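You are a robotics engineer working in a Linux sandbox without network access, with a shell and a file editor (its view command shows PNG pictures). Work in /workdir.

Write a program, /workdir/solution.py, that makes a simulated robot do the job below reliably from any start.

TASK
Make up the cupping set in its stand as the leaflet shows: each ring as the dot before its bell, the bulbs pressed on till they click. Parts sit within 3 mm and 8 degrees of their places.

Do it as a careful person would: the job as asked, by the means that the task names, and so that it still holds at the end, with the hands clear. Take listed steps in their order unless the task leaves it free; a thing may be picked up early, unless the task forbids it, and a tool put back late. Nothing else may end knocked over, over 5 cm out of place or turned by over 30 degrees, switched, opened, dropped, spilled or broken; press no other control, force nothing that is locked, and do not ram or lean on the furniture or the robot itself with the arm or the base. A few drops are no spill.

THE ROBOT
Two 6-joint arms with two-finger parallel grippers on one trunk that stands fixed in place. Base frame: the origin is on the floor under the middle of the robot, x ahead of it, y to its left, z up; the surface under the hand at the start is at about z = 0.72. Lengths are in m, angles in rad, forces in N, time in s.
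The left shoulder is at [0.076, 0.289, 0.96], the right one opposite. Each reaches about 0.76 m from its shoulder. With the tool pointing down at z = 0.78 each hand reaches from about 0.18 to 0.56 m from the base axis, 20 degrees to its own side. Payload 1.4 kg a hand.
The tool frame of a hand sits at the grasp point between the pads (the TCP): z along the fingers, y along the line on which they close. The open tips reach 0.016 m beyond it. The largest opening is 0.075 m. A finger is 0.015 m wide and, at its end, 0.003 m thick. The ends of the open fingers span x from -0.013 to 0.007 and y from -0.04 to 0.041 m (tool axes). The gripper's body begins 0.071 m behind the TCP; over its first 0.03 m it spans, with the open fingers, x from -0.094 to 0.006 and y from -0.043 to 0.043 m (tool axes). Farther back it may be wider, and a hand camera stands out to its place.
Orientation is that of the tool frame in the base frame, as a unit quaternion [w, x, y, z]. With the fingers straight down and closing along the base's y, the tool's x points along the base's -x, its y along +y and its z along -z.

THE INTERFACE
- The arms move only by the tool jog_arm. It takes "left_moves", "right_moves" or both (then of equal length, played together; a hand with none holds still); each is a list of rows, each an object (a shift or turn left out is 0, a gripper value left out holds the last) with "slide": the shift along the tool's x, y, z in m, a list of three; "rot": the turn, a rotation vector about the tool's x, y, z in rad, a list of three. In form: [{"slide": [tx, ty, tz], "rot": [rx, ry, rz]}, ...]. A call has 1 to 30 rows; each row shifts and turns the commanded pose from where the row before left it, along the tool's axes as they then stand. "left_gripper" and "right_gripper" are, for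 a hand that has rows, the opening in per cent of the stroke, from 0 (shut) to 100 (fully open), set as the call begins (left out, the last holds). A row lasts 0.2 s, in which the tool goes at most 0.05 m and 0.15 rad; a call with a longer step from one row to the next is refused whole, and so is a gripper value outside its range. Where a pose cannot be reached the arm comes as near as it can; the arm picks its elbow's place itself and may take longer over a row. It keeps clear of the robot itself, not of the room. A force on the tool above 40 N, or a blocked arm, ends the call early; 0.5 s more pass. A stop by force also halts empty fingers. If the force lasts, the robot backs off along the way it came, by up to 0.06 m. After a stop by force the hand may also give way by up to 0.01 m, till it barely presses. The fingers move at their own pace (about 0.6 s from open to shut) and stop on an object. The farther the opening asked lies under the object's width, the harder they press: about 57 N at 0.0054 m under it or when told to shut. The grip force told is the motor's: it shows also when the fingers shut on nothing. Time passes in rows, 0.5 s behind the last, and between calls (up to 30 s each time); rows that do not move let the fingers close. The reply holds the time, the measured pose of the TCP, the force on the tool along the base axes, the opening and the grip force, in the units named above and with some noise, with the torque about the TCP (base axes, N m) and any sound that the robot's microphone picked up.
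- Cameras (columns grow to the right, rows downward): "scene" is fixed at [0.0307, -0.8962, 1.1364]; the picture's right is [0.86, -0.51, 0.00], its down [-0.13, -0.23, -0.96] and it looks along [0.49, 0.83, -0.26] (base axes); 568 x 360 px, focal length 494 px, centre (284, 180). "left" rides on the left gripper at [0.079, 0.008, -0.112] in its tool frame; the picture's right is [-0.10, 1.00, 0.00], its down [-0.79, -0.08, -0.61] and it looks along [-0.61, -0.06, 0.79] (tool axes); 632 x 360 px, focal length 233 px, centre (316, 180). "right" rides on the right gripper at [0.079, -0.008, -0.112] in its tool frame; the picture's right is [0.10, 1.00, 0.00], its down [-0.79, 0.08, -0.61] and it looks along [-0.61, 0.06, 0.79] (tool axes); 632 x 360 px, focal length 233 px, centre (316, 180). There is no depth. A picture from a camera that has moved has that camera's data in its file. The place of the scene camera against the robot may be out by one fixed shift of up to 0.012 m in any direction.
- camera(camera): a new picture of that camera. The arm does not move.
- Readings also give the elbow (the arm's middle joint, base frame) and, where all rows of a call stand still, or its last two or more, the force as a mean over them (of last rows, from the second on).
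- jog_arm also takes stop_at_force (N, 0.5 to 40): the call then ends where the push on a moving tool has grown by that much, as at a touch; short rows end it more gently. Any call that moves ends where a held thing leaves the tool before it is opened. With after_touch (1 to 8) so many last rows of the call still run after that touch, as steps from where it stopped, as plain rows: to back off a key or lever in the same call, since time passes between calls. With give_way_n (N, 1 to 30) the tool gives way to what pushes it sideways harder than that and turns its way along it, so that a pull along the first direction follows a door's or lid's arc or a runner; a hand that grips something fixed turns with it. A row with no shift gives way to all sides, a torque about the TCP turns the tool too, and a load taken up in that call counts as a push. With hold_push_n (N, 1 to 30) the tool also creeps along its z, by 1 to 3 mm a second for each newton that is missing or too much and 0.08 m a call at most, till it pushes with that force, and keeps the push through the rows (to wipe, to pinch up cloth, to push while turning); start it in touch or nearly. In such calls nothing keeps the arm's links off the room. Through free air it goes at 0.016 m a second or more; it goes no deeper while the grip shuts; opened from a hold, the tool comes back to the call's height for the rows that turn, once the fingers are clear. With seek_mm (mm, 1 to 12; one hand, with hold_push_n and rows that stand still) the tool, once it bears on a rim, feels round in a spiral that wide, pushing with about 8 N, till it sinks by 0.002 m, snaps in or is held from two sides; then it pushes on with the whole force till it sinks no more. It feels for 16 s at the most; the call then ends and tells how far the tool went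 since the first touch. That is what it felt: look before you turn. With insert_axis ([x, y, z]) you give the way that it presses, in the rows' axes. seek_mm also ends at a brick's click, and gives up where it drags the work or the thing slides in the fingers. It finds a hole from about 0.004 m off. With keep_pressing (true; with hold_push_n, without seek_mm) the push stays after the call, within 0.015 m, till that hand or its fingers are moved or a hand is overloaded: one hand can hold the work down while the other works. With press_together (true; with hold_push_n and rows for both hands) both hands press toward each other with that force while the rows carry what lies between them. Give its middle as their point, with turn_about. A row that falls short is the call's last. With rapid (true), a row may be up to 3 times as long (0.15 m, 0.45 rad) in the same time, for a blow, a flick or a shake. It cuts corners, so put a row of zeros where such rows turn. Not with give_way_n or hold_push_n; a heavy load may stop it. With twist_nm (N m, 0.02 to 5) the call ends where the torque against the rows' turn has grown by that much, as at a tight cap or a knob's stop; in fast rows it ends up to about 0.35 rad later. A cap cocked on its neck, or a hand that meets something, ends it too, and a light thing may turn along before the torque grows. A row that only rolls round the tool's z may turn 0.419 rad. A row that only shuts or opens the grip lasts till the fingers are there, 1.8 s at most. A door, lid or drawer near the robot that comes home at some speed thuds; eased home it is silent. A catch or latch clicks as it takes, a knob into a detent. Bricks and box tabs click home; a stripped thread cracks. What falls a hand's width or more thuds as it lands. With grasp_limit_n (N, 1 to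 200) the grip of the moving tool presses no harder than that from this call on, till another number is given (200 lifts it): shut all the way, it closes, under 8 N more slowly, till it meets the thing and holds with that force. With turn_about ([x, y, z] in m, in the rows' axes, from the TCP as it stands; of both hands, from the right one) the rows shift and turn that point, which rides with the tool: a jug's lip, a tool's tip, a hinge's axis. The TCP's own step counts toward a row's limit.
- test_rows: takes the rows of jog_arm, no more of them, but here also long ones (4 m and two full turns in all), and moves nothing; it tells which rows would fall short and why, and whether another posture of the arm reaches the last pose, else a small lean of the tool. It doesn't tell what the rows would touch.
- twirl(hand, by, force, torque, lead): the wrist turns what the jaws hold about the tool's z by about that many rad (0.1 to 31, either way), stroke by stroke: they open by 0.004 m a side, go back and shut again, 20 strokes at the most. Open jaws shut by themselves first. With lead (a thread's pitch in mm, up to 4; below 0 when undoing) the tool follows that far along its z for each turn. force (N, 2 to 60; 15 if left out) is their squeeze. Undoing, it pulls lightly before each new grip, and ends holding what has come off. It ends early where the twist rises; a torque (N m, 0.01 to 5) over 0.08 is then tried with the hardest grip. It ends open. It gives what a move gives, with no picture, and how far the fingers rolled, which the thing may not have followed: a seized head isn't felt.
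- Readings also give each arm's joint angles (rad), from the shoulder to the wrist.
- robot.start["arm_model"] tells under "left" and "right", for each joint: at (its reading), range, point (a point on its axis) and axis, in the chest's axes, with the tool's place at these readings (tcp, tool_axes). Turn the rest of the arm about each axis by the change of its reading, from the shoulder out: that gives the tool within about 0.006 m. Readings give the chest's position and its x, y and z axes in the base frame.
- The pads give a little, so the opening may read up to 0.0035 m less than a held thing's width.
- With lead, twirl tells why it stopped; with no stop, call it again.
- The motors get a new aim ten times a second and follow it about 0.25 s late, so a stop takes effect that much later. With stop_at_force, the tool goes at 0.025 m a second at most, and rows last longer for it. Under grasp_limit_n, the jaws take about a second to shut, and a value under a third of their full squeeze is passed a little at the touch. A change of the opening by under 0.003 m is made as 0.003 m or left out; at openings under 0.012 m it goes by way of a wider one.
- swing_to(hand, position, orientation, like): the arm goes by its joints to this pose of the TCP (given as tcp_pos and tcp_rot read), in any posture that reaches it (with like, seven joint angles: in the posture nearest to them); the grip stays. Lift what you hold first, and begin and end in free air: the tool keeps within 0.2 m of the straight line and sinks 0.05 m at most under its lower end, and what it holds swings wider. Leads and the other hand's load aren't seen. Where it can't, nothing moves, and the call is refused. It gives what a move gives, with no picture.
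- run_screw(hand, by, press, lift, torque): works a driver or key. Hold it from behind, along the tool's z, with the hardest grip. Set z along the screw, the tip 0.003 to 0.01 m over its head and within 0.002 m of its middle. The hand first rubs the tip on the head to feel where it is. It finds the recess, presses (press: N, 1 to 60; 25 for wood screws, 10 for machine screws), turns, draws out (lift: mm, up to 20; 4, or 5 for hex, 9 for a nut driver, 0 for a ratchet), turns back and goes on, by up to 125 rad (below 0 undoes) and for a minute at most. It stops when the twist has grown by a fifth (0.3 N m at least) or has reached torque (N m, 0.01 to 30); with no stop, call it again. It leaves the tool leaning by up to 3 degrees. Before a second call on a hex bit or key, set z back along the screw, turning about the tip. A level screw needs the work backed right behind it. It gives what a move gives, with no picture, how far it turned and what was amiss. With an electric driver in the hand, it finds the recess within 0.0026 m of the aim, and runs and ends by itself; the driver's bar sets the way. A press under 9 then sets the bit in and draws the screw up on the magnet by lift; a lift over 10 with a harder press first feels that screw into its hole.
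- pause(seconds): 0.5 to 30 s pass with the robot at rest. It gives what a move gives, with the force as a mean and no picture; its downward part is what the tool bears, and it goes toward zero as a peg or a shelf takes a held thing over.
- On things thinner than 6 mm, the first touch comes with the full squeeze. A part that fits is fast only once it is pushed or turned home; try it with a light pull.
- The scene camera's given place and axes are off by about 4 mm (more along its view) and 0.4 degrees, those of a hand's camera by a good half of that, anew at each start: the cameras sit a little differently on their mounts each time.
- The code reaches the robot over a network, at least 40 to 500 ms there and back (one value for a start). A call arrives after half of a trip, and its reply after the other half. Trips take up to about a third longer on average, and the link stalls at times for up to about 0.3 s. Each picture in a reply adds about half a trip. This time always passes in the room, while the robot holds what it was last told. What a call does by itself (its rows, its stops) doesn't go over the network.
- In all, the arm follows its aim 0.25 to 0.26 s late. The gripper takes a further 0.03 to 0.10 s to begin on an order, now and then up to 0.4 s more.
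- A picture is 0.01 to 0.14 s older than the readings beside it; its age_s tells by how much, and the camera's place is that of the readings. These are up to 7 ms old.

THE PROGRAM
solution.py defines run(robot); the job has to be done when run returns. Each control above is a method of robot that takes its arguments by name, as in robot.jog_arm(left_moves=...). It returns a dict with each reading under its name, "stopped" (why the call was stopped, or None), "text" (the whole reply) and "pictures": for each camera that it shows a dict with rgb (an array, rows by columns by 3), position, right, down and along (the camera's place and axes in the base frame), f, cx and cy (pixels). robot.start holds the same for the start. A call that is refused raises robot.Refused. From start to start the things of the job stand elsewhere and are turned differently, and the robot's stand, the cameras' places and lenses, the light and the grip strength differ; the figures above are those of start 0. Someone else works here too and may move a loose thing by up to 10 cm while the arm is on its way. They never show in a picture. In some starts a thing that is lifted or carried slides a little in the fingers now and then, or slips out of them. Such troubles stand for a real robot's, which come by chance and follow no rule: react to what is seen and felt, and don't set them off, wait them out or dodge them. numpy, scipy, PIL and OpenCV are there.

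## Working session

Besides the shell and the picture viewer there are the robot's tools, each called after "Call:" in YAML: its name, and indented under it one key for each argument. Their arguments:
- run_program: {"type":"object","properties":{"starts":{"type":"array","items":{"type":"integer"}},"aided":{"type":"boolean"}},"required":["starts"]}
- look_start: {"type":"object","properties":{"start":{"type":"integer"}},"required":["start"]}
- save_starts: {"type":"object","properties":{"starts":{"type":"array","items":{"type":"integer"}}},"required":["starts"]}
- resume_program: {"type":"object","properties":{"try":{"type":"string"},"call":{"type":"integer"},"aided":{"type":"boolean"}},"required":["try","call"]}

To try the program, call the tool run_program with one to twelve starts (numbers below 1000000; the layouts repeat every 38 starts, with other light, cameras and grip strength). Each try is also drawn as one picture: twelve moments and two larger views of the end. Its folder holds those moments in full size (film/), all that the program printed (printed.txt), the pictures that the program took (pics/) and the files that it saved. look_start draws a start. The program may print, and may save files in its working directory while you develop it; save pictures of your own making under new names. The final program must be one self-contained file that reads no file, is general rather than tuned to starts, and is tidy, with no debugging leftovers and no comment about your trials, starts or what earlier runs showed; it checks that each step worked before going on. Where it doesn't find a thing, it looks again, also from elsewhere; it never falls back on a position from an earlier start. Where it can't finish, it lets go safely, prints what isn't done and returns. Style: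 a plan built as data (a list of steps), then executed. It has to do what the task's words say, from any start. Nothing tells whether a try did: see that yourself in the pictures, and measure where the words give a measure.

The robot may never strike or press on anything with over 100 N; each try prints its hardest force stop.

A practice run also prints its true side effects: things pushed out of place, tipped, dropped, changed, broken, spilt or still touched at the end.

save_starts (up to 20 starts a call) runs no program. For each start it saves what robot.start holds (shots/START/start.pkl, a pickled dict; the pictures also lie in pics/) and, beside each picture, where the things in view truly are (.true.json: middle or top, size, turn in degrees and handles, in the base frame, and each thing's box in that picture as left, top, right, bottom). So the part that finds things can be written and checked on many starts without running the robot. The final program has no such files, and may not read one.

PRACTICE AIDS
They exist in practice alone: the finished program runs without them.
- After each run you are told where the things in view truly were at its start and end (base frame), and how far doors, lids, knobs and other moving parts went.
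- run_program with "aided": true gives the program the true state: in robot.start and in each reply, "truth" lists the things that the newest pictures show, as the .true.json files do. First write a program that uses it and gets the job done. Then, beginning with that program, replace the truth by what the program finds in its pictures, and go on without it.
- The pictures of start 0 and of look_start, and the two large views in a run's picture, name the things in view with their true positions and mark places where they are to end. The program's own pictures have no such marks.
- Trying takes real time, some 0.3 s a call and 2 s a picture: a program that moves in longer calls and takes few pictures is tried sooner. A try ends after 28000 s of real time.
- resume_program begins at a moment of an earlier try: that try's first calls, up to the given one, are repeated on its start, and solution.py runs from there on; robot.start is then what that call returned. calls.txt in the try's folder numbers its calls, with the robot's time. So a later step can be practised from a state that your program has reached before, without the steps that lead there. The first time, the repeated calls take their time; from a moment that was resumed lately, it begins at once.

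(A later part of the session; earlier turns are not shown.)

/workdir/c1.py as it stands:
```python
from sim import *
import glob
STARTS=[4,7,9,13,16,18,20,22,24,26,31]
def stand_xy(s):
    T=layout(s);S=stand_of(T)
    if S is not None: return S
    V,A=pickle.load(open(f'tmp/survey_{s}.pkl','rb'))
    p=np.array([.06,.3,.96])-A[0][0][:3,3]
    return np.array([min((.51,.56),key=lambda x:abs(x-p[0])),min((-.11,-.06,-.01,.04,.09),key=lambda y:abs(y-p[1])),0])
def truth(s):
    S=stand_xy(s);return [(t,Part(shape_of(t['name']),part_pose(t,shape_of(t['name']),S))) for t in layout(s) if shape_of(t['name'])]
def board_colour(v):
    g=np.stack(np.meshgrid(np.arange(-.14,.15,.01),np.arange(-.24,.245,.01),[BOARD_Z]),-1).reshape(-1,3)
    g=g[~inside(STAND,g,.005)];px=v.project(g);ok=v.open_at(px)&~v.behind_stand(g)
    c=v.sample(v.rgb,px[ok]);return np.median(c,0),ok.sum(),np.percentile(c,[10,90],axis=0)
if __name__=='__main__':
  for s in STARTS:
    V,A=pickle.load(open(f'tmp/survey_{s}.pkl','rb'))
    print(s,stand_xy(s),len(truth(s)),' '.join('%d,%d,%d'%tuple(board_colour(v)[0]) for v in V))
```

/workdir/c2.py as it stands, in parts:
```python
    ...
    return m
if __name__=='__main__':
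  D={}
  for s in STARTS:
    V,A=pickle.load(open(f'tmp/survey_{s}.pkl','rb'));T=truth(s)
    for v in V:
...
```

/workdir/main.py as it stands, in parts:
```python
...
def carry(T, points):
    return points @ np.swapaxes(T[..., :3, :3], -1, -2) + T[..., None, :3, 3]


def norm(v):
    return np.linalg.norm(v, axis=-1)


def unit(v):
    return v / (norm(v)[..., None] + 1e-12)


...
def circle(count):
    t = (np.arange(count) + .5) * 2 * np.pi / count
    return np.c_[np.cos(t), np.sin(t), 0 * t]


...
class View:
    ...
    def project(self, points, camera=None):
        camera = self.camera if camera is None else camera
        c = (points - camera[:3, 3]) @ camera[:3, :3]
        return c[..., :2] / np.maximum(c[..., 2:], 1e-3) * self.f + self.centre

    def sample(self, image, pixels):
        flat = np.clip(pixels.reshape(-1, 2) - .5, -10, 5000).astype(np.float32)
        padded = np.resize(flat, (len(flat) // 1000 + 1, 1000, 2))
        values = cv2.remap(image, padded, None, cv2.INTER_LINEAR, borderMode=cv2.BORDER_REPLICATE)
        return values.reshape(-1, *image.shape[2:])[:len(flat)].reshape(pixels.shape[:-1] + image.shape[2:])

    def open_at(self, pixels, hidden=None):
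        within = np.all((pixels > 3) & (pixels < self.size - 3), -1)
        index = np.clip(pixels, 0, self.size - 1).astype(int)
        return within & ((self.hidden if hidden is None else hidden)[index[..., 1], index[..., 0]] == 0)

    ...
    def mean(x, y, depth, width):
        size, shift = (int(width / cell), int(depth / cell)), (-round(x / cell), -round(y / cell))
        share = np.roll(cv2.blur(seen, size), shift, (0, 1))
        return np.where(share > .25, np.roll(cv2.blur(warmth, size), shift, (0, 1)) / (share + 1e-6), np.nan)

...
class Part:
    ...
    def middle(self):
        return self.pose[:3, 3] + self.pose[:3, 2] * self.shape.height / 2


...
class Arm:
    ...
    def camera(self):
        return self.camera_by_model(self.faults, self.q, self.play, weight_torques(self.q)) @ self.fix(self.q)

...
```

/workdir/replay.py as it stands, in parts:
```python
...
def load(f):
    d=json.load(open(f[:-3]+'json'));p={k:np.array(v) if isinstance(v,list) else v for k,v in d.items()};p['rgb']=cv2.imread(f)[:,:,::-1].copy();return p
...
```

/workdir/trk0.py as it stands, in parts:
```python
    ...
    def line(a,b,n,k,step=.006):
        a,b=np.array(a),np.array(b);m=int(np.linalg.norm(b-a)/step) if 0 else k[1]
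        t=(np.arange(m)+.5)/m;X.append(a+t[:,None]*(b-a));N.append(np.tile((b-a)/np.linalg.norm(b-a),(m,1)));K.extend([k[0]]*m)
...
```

View /workdir/tmp/a.png

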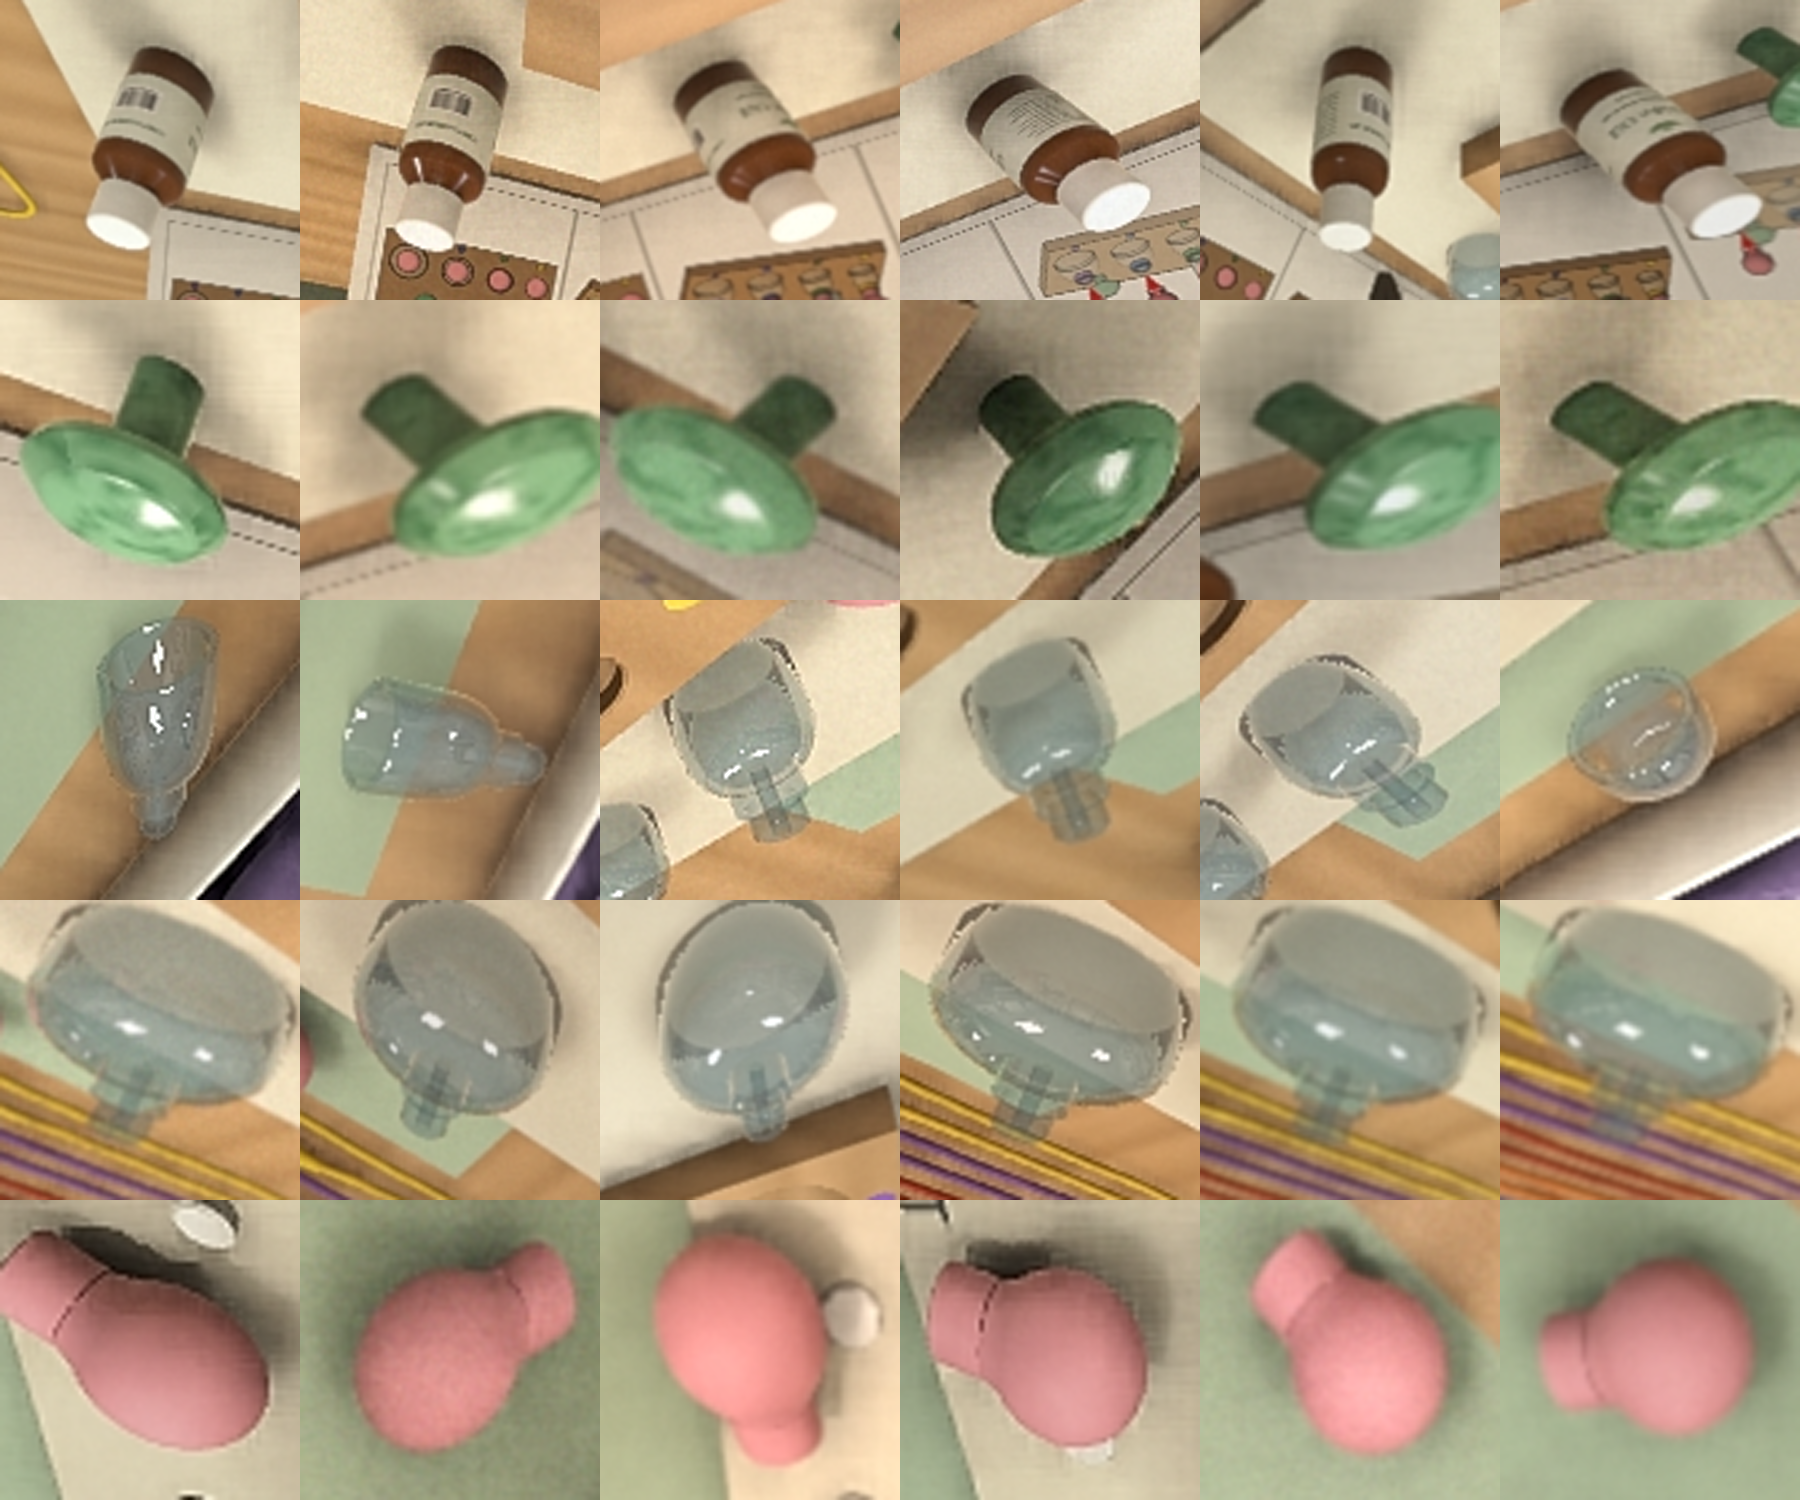

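```bash
cd /workdir && cat > c4.py <<'E'
from c2 import *
def outline(shape,view,P,camera=None,step=.002):
    """points (part frame), outward pixel normals, piece index"""
    rings=[(p[:,None,1:]*circle(48)+p[:,None,:1]*UP).reshape(-1,3) for p in shape.pieces]
    pix=[view.project(carry(P,r),camera).astype(np.float32) for r in rings]
    hulls=[cv2.convexHull(p,returnPoints=False)[:,0] for p in pix]
    out=[]
    for k,(r,p,h) in enumerate(zip(rings,pix,hulls)):
        h=np.r_[h,h[0]];L=np.r_[0,np.cumsum(norm(np.diff(p[h],axis=0)))];n=int(np.clip(L[-1]/3,12,90))
        at=(np.arange(n)+.5)*L[-1]/n
        f=lambda X,at:np.stack([np.interp(at%L[-1],L,x) for x in X[h].T],1)
        pts,px=f(r,at),f(p,at);nor=unit(f(p,at+1)-f(p,at-1))[:,::-1]*(1,-1)
        keep=np.ones(n,bool)
        for j in range(len(rings)):
            if j!=k: keep&=np.array([cv2.pointPolygonTest(pix[j][hulls[j]],tuple(map(float,x)),True)<-1.5 for x in px])
        out.append(np.c_[pts,px,nor,np.full(n,k)][keep])
    return np.vstack(out)
def feats(v):
    bc=board_colour(v)[0];L=np.log(v.rgb+5)-np.log(bc+5)
    return np.dstack([L[...,0]-L[...,1],L[...,1]-L[...,2],L.mean(2)]).astype(np.float32)
if __name__=='__main__':
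  D={}
  mm=np.arange(-6,5.1,.5)
  for s in STARTS:
    V,A=pickle.load(open(f'tmp/survey_{s}.pkl','rb'));T=truth(s)
    for v in V:
        F=feats(v)
        for t,p in T:
            if p.shape.look!='glass' or t['tilt']: continue
            c=(p.middle()-v.camera[:3,3])@v.camera[:3,:3]
            if c[2]<.08 or c[2]>.2 or not v.open_at(v.project(p.middle())): continue
            o=outline(p.shape,v,p.pose);px=o[:,None,3:5]+o[:,None,5:7]*mm[:,None]*1e-3*v.f/c[2]
            ok=v.open_at(px).all(1);val=v.sample(F,px)
            for x,oo in zip(val[ok],o[ok]):
                bg=x[-3:].mean(0);b='wood' if bg[0]>.12 and bg[1]>.12 else 'mat' if bg[0]<-.09 and bg[1]>0 else 'board' if abs(bg[:2]).max()<.05 else None
                z='foot' if oo[2]<.002 else 'wall' if oo[2]<.025 else 'dome' if oo[7]==0 else 'neck' if oo[7]==1 else 'nip'
                if b: D.setdefault((z,b),[]).append(x)
  im=np.full((1000,1500,3),255,np.uint8)
  for i,z in enumerate(['foot','wall','dome','neck','nip']):
    for j,b in enumerate(['board','mat','wood']):
        if (z,b) not in D: continue
        x=np.median(D[z,b],0);ox,oy=i*300+160,j*330+120
        cv2.line(im,(ox,oy-100),(ox,oy+190),(0,0,0));cv2.line(im,(ox-150,oy),(ox+130,oy),(0,0,0))
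        for k in range(-6,6): cv2.line(im,(ox+k*24,oy-4),(ox+k*24,oy+4),(0,0,0))
        for k,c in enumerate([(0,0,255),(255,0,0),(0,0,0)]): cv2.polylines(im,[np.c_[ox+mm*24,oy-x[:,k]*400].astype(np.int32)],False,c,2)
        cv2.putText(im,f'{z} {b} {len(D[z,b])}',(ox-150,oy-100),0,.6,(0,0,0),1)
  cv2.imwrite('tmp/a.png',im)
E
rm -f tmp/a.png; python3 c4.py
```

```text
(no output)
```

View /workdir/tmp/a.png

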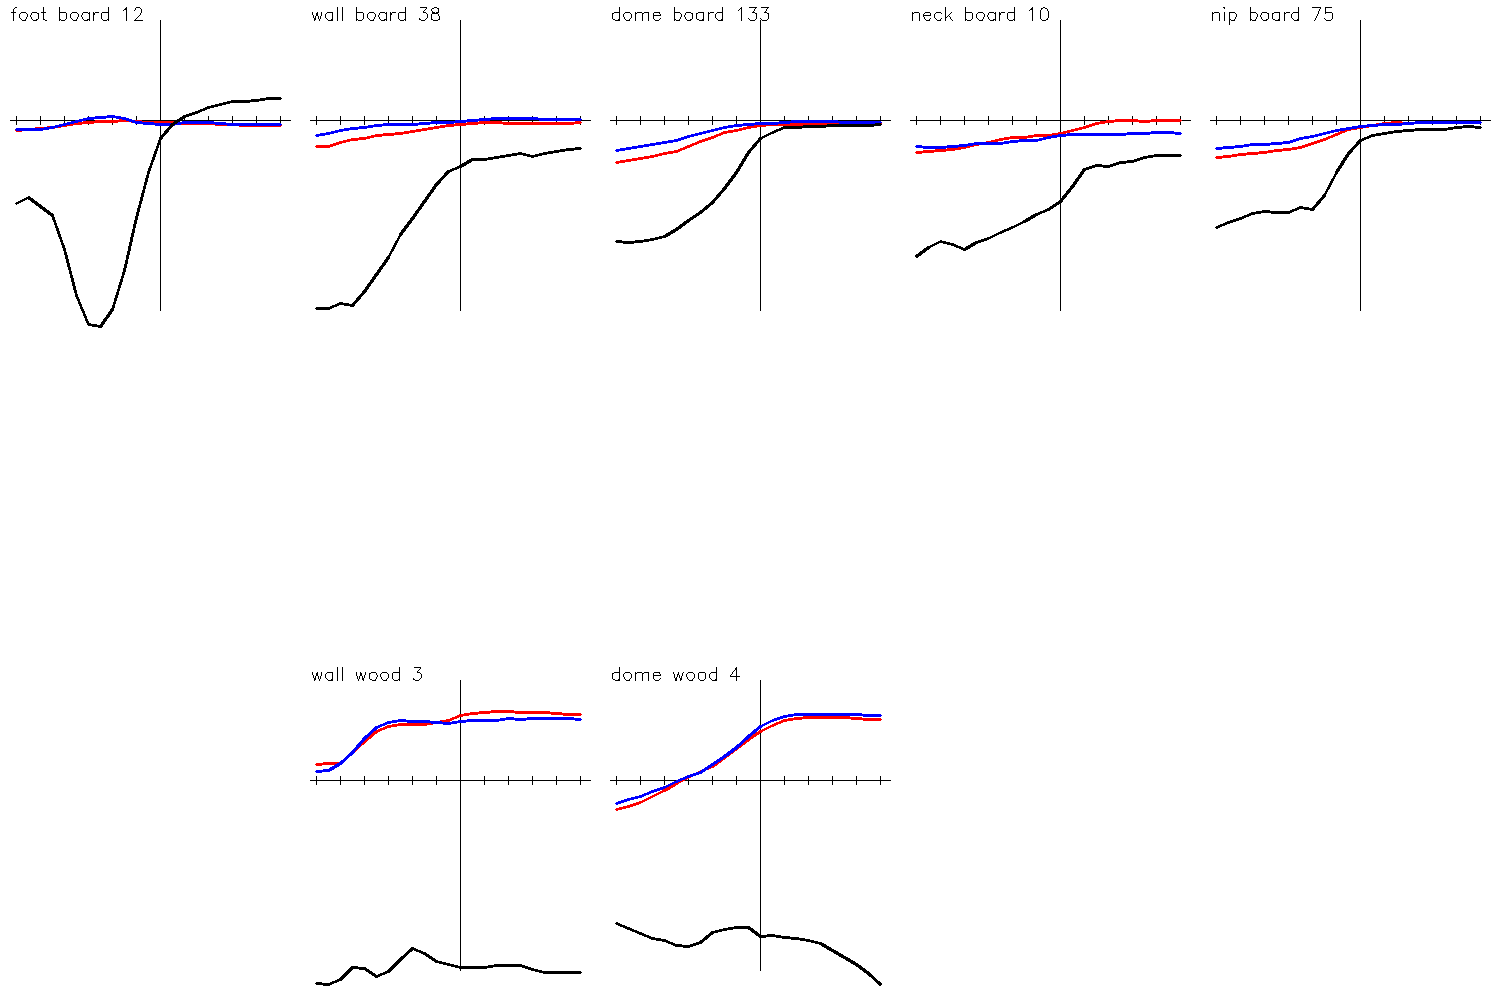

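```bash
cd /workdir && cat > c5.py <<'E'
from c4 import *
import sys
want=sys.argv[1].split(',');N=int(sys.argv[2])
found={k:[] for k in want}
for s in STARTS:
    V,A=pickle.load(open(f'tmp/survey_{s}.pkl','rb'));T=truth(s)
    for v in V:
        for t,p in T:
            k=[w for w in want if w in t['name']]
            if not k or t['tilt']: continue
            c=(p.middle()-v.camera[:3,3])@v.camera[:3,:3];px=v.project(p.middle())
            if c[2]<.05: continue
            r=int(v.f*max(p.shape.height*.75,p.shape.radius*1.8)/c[2])
            if px[0]<r or px[1]<r or px[0]>632-r or px[1]>360-r: continue
            m=sil(v,p)
            if (m&v.hidden).any(): continue
            x,y=px.astype(int);im=cv2.resize(cv2.imread(v.file)[y-r:y+r,x-r:x+r],(300,300),interpolation=cv2.INTER_CUBIC)
            o=outline(p.shape,v,p.pose)
            for a in o:
                u=(a[3:5]-(x-r,y-r))*150/r;cv2.line(im,tuple(u.astype(int)),tuple((u+4*a[5:7]).astype(int)),(0,0,255),1)
            cv2.putText(im,'%d %.3f'%(s,c[2]),(3,14),0,.5,(0,0,0),1)
            found[k[0]].append((c[2],s,im))
rows=[np.hstack([f[2] for f in sorted(found[k],key=lambda f:f[0])[:2*N:2]]) for k in want]
cv2.imwrite('tmp/a.png',np.vstack(rows))
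E
rm -f tmp/a.png; python3 c5.py bottle,mush,tiny,large,ring 6
```

```text
(no output)
```

View /workdir/tmp/a.png

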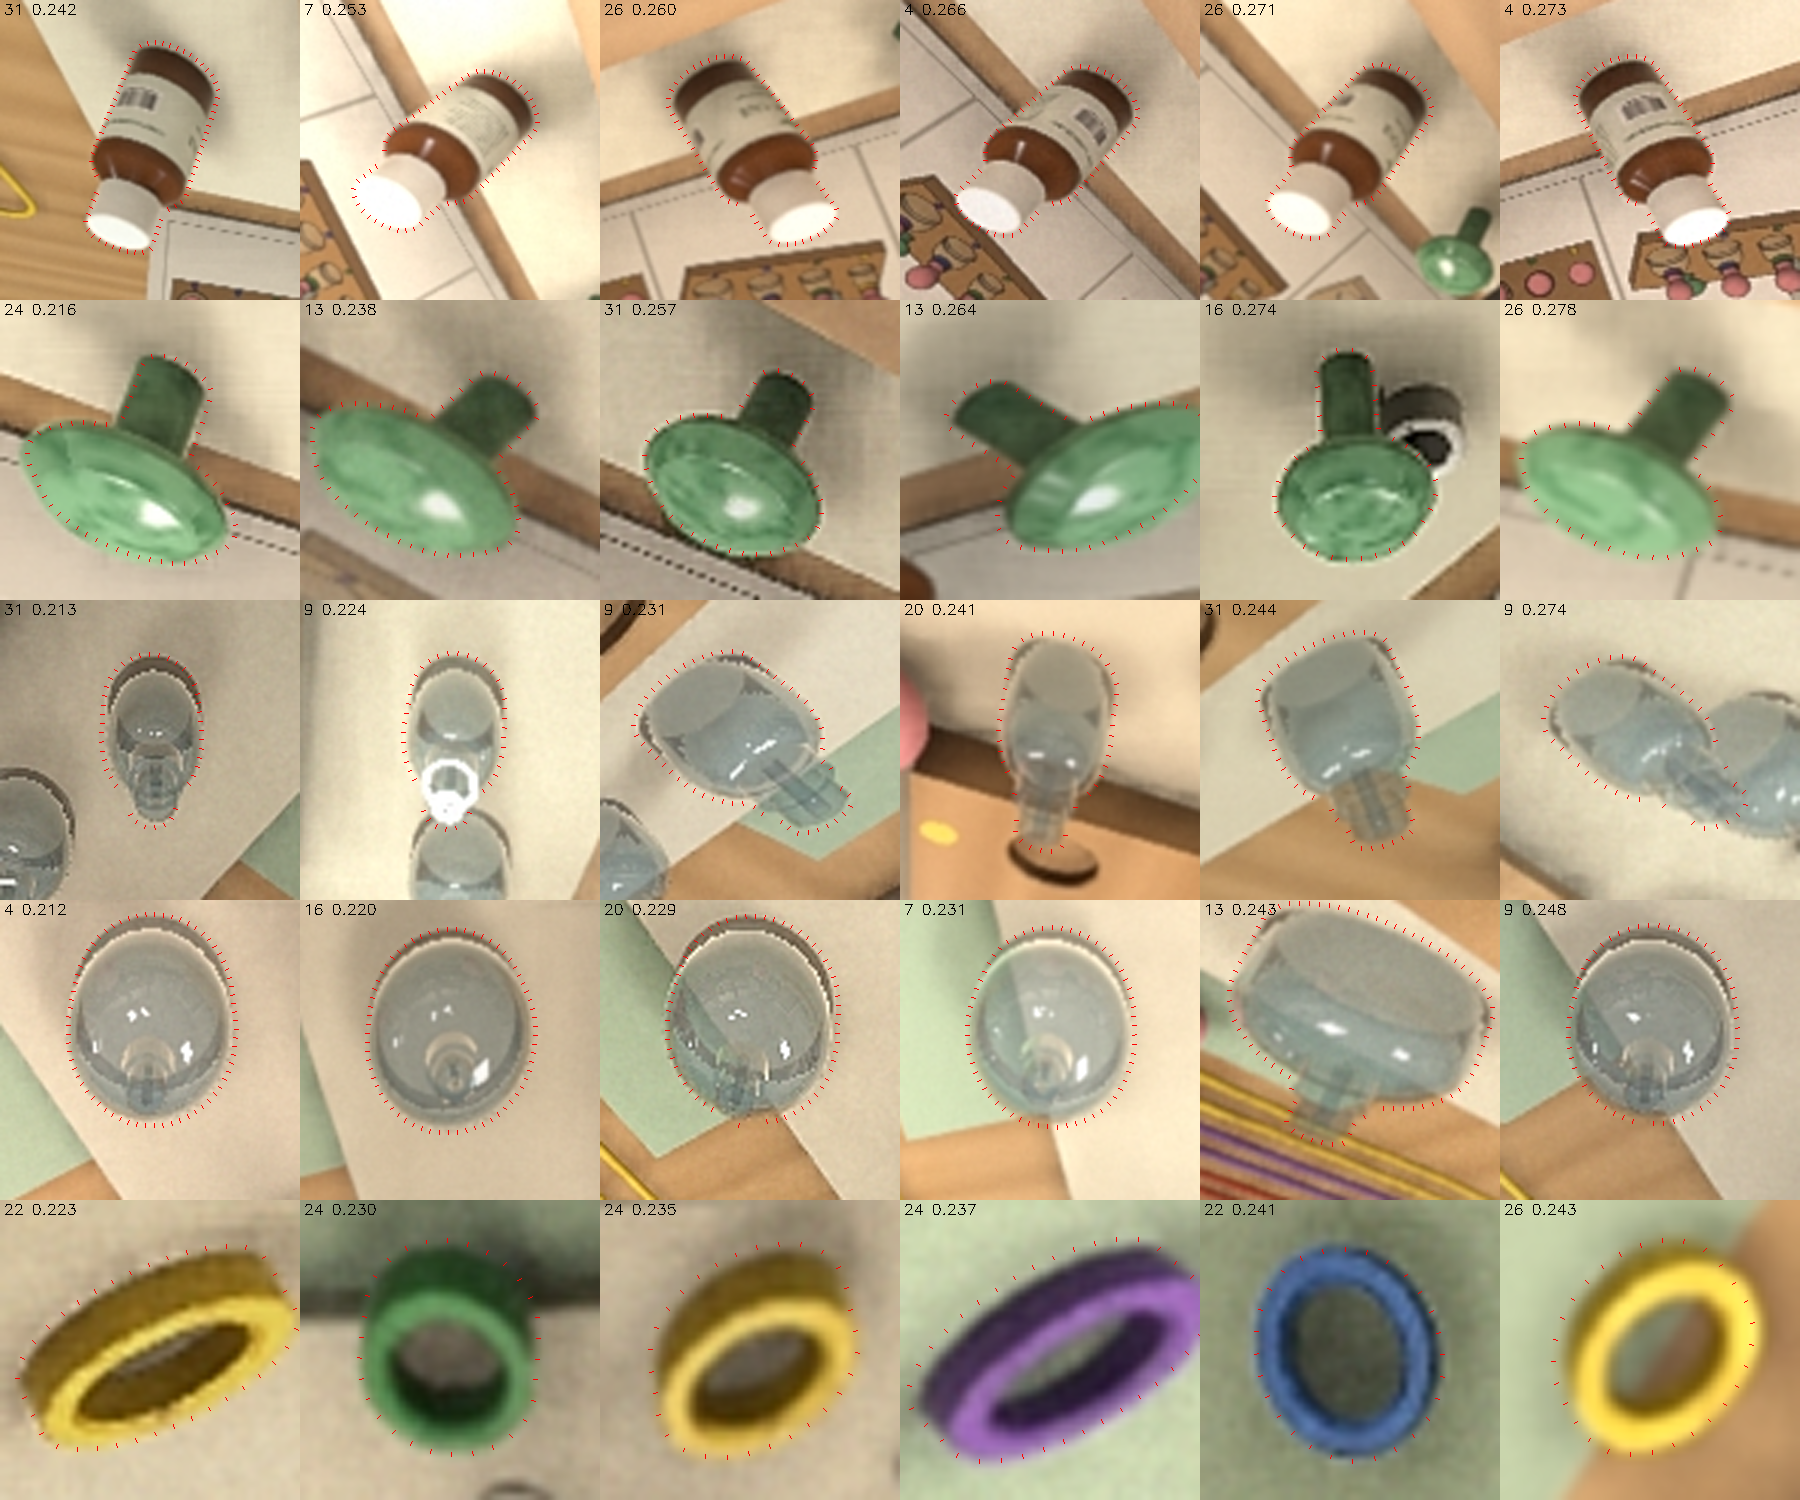

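```bash
cd /workdir && sed -i 's/c\[2\]>.2 or/c[2]>.29 or/' c4.py && rm -f tmp/a.png && python3 c4.py
```

```text
(no output)
```

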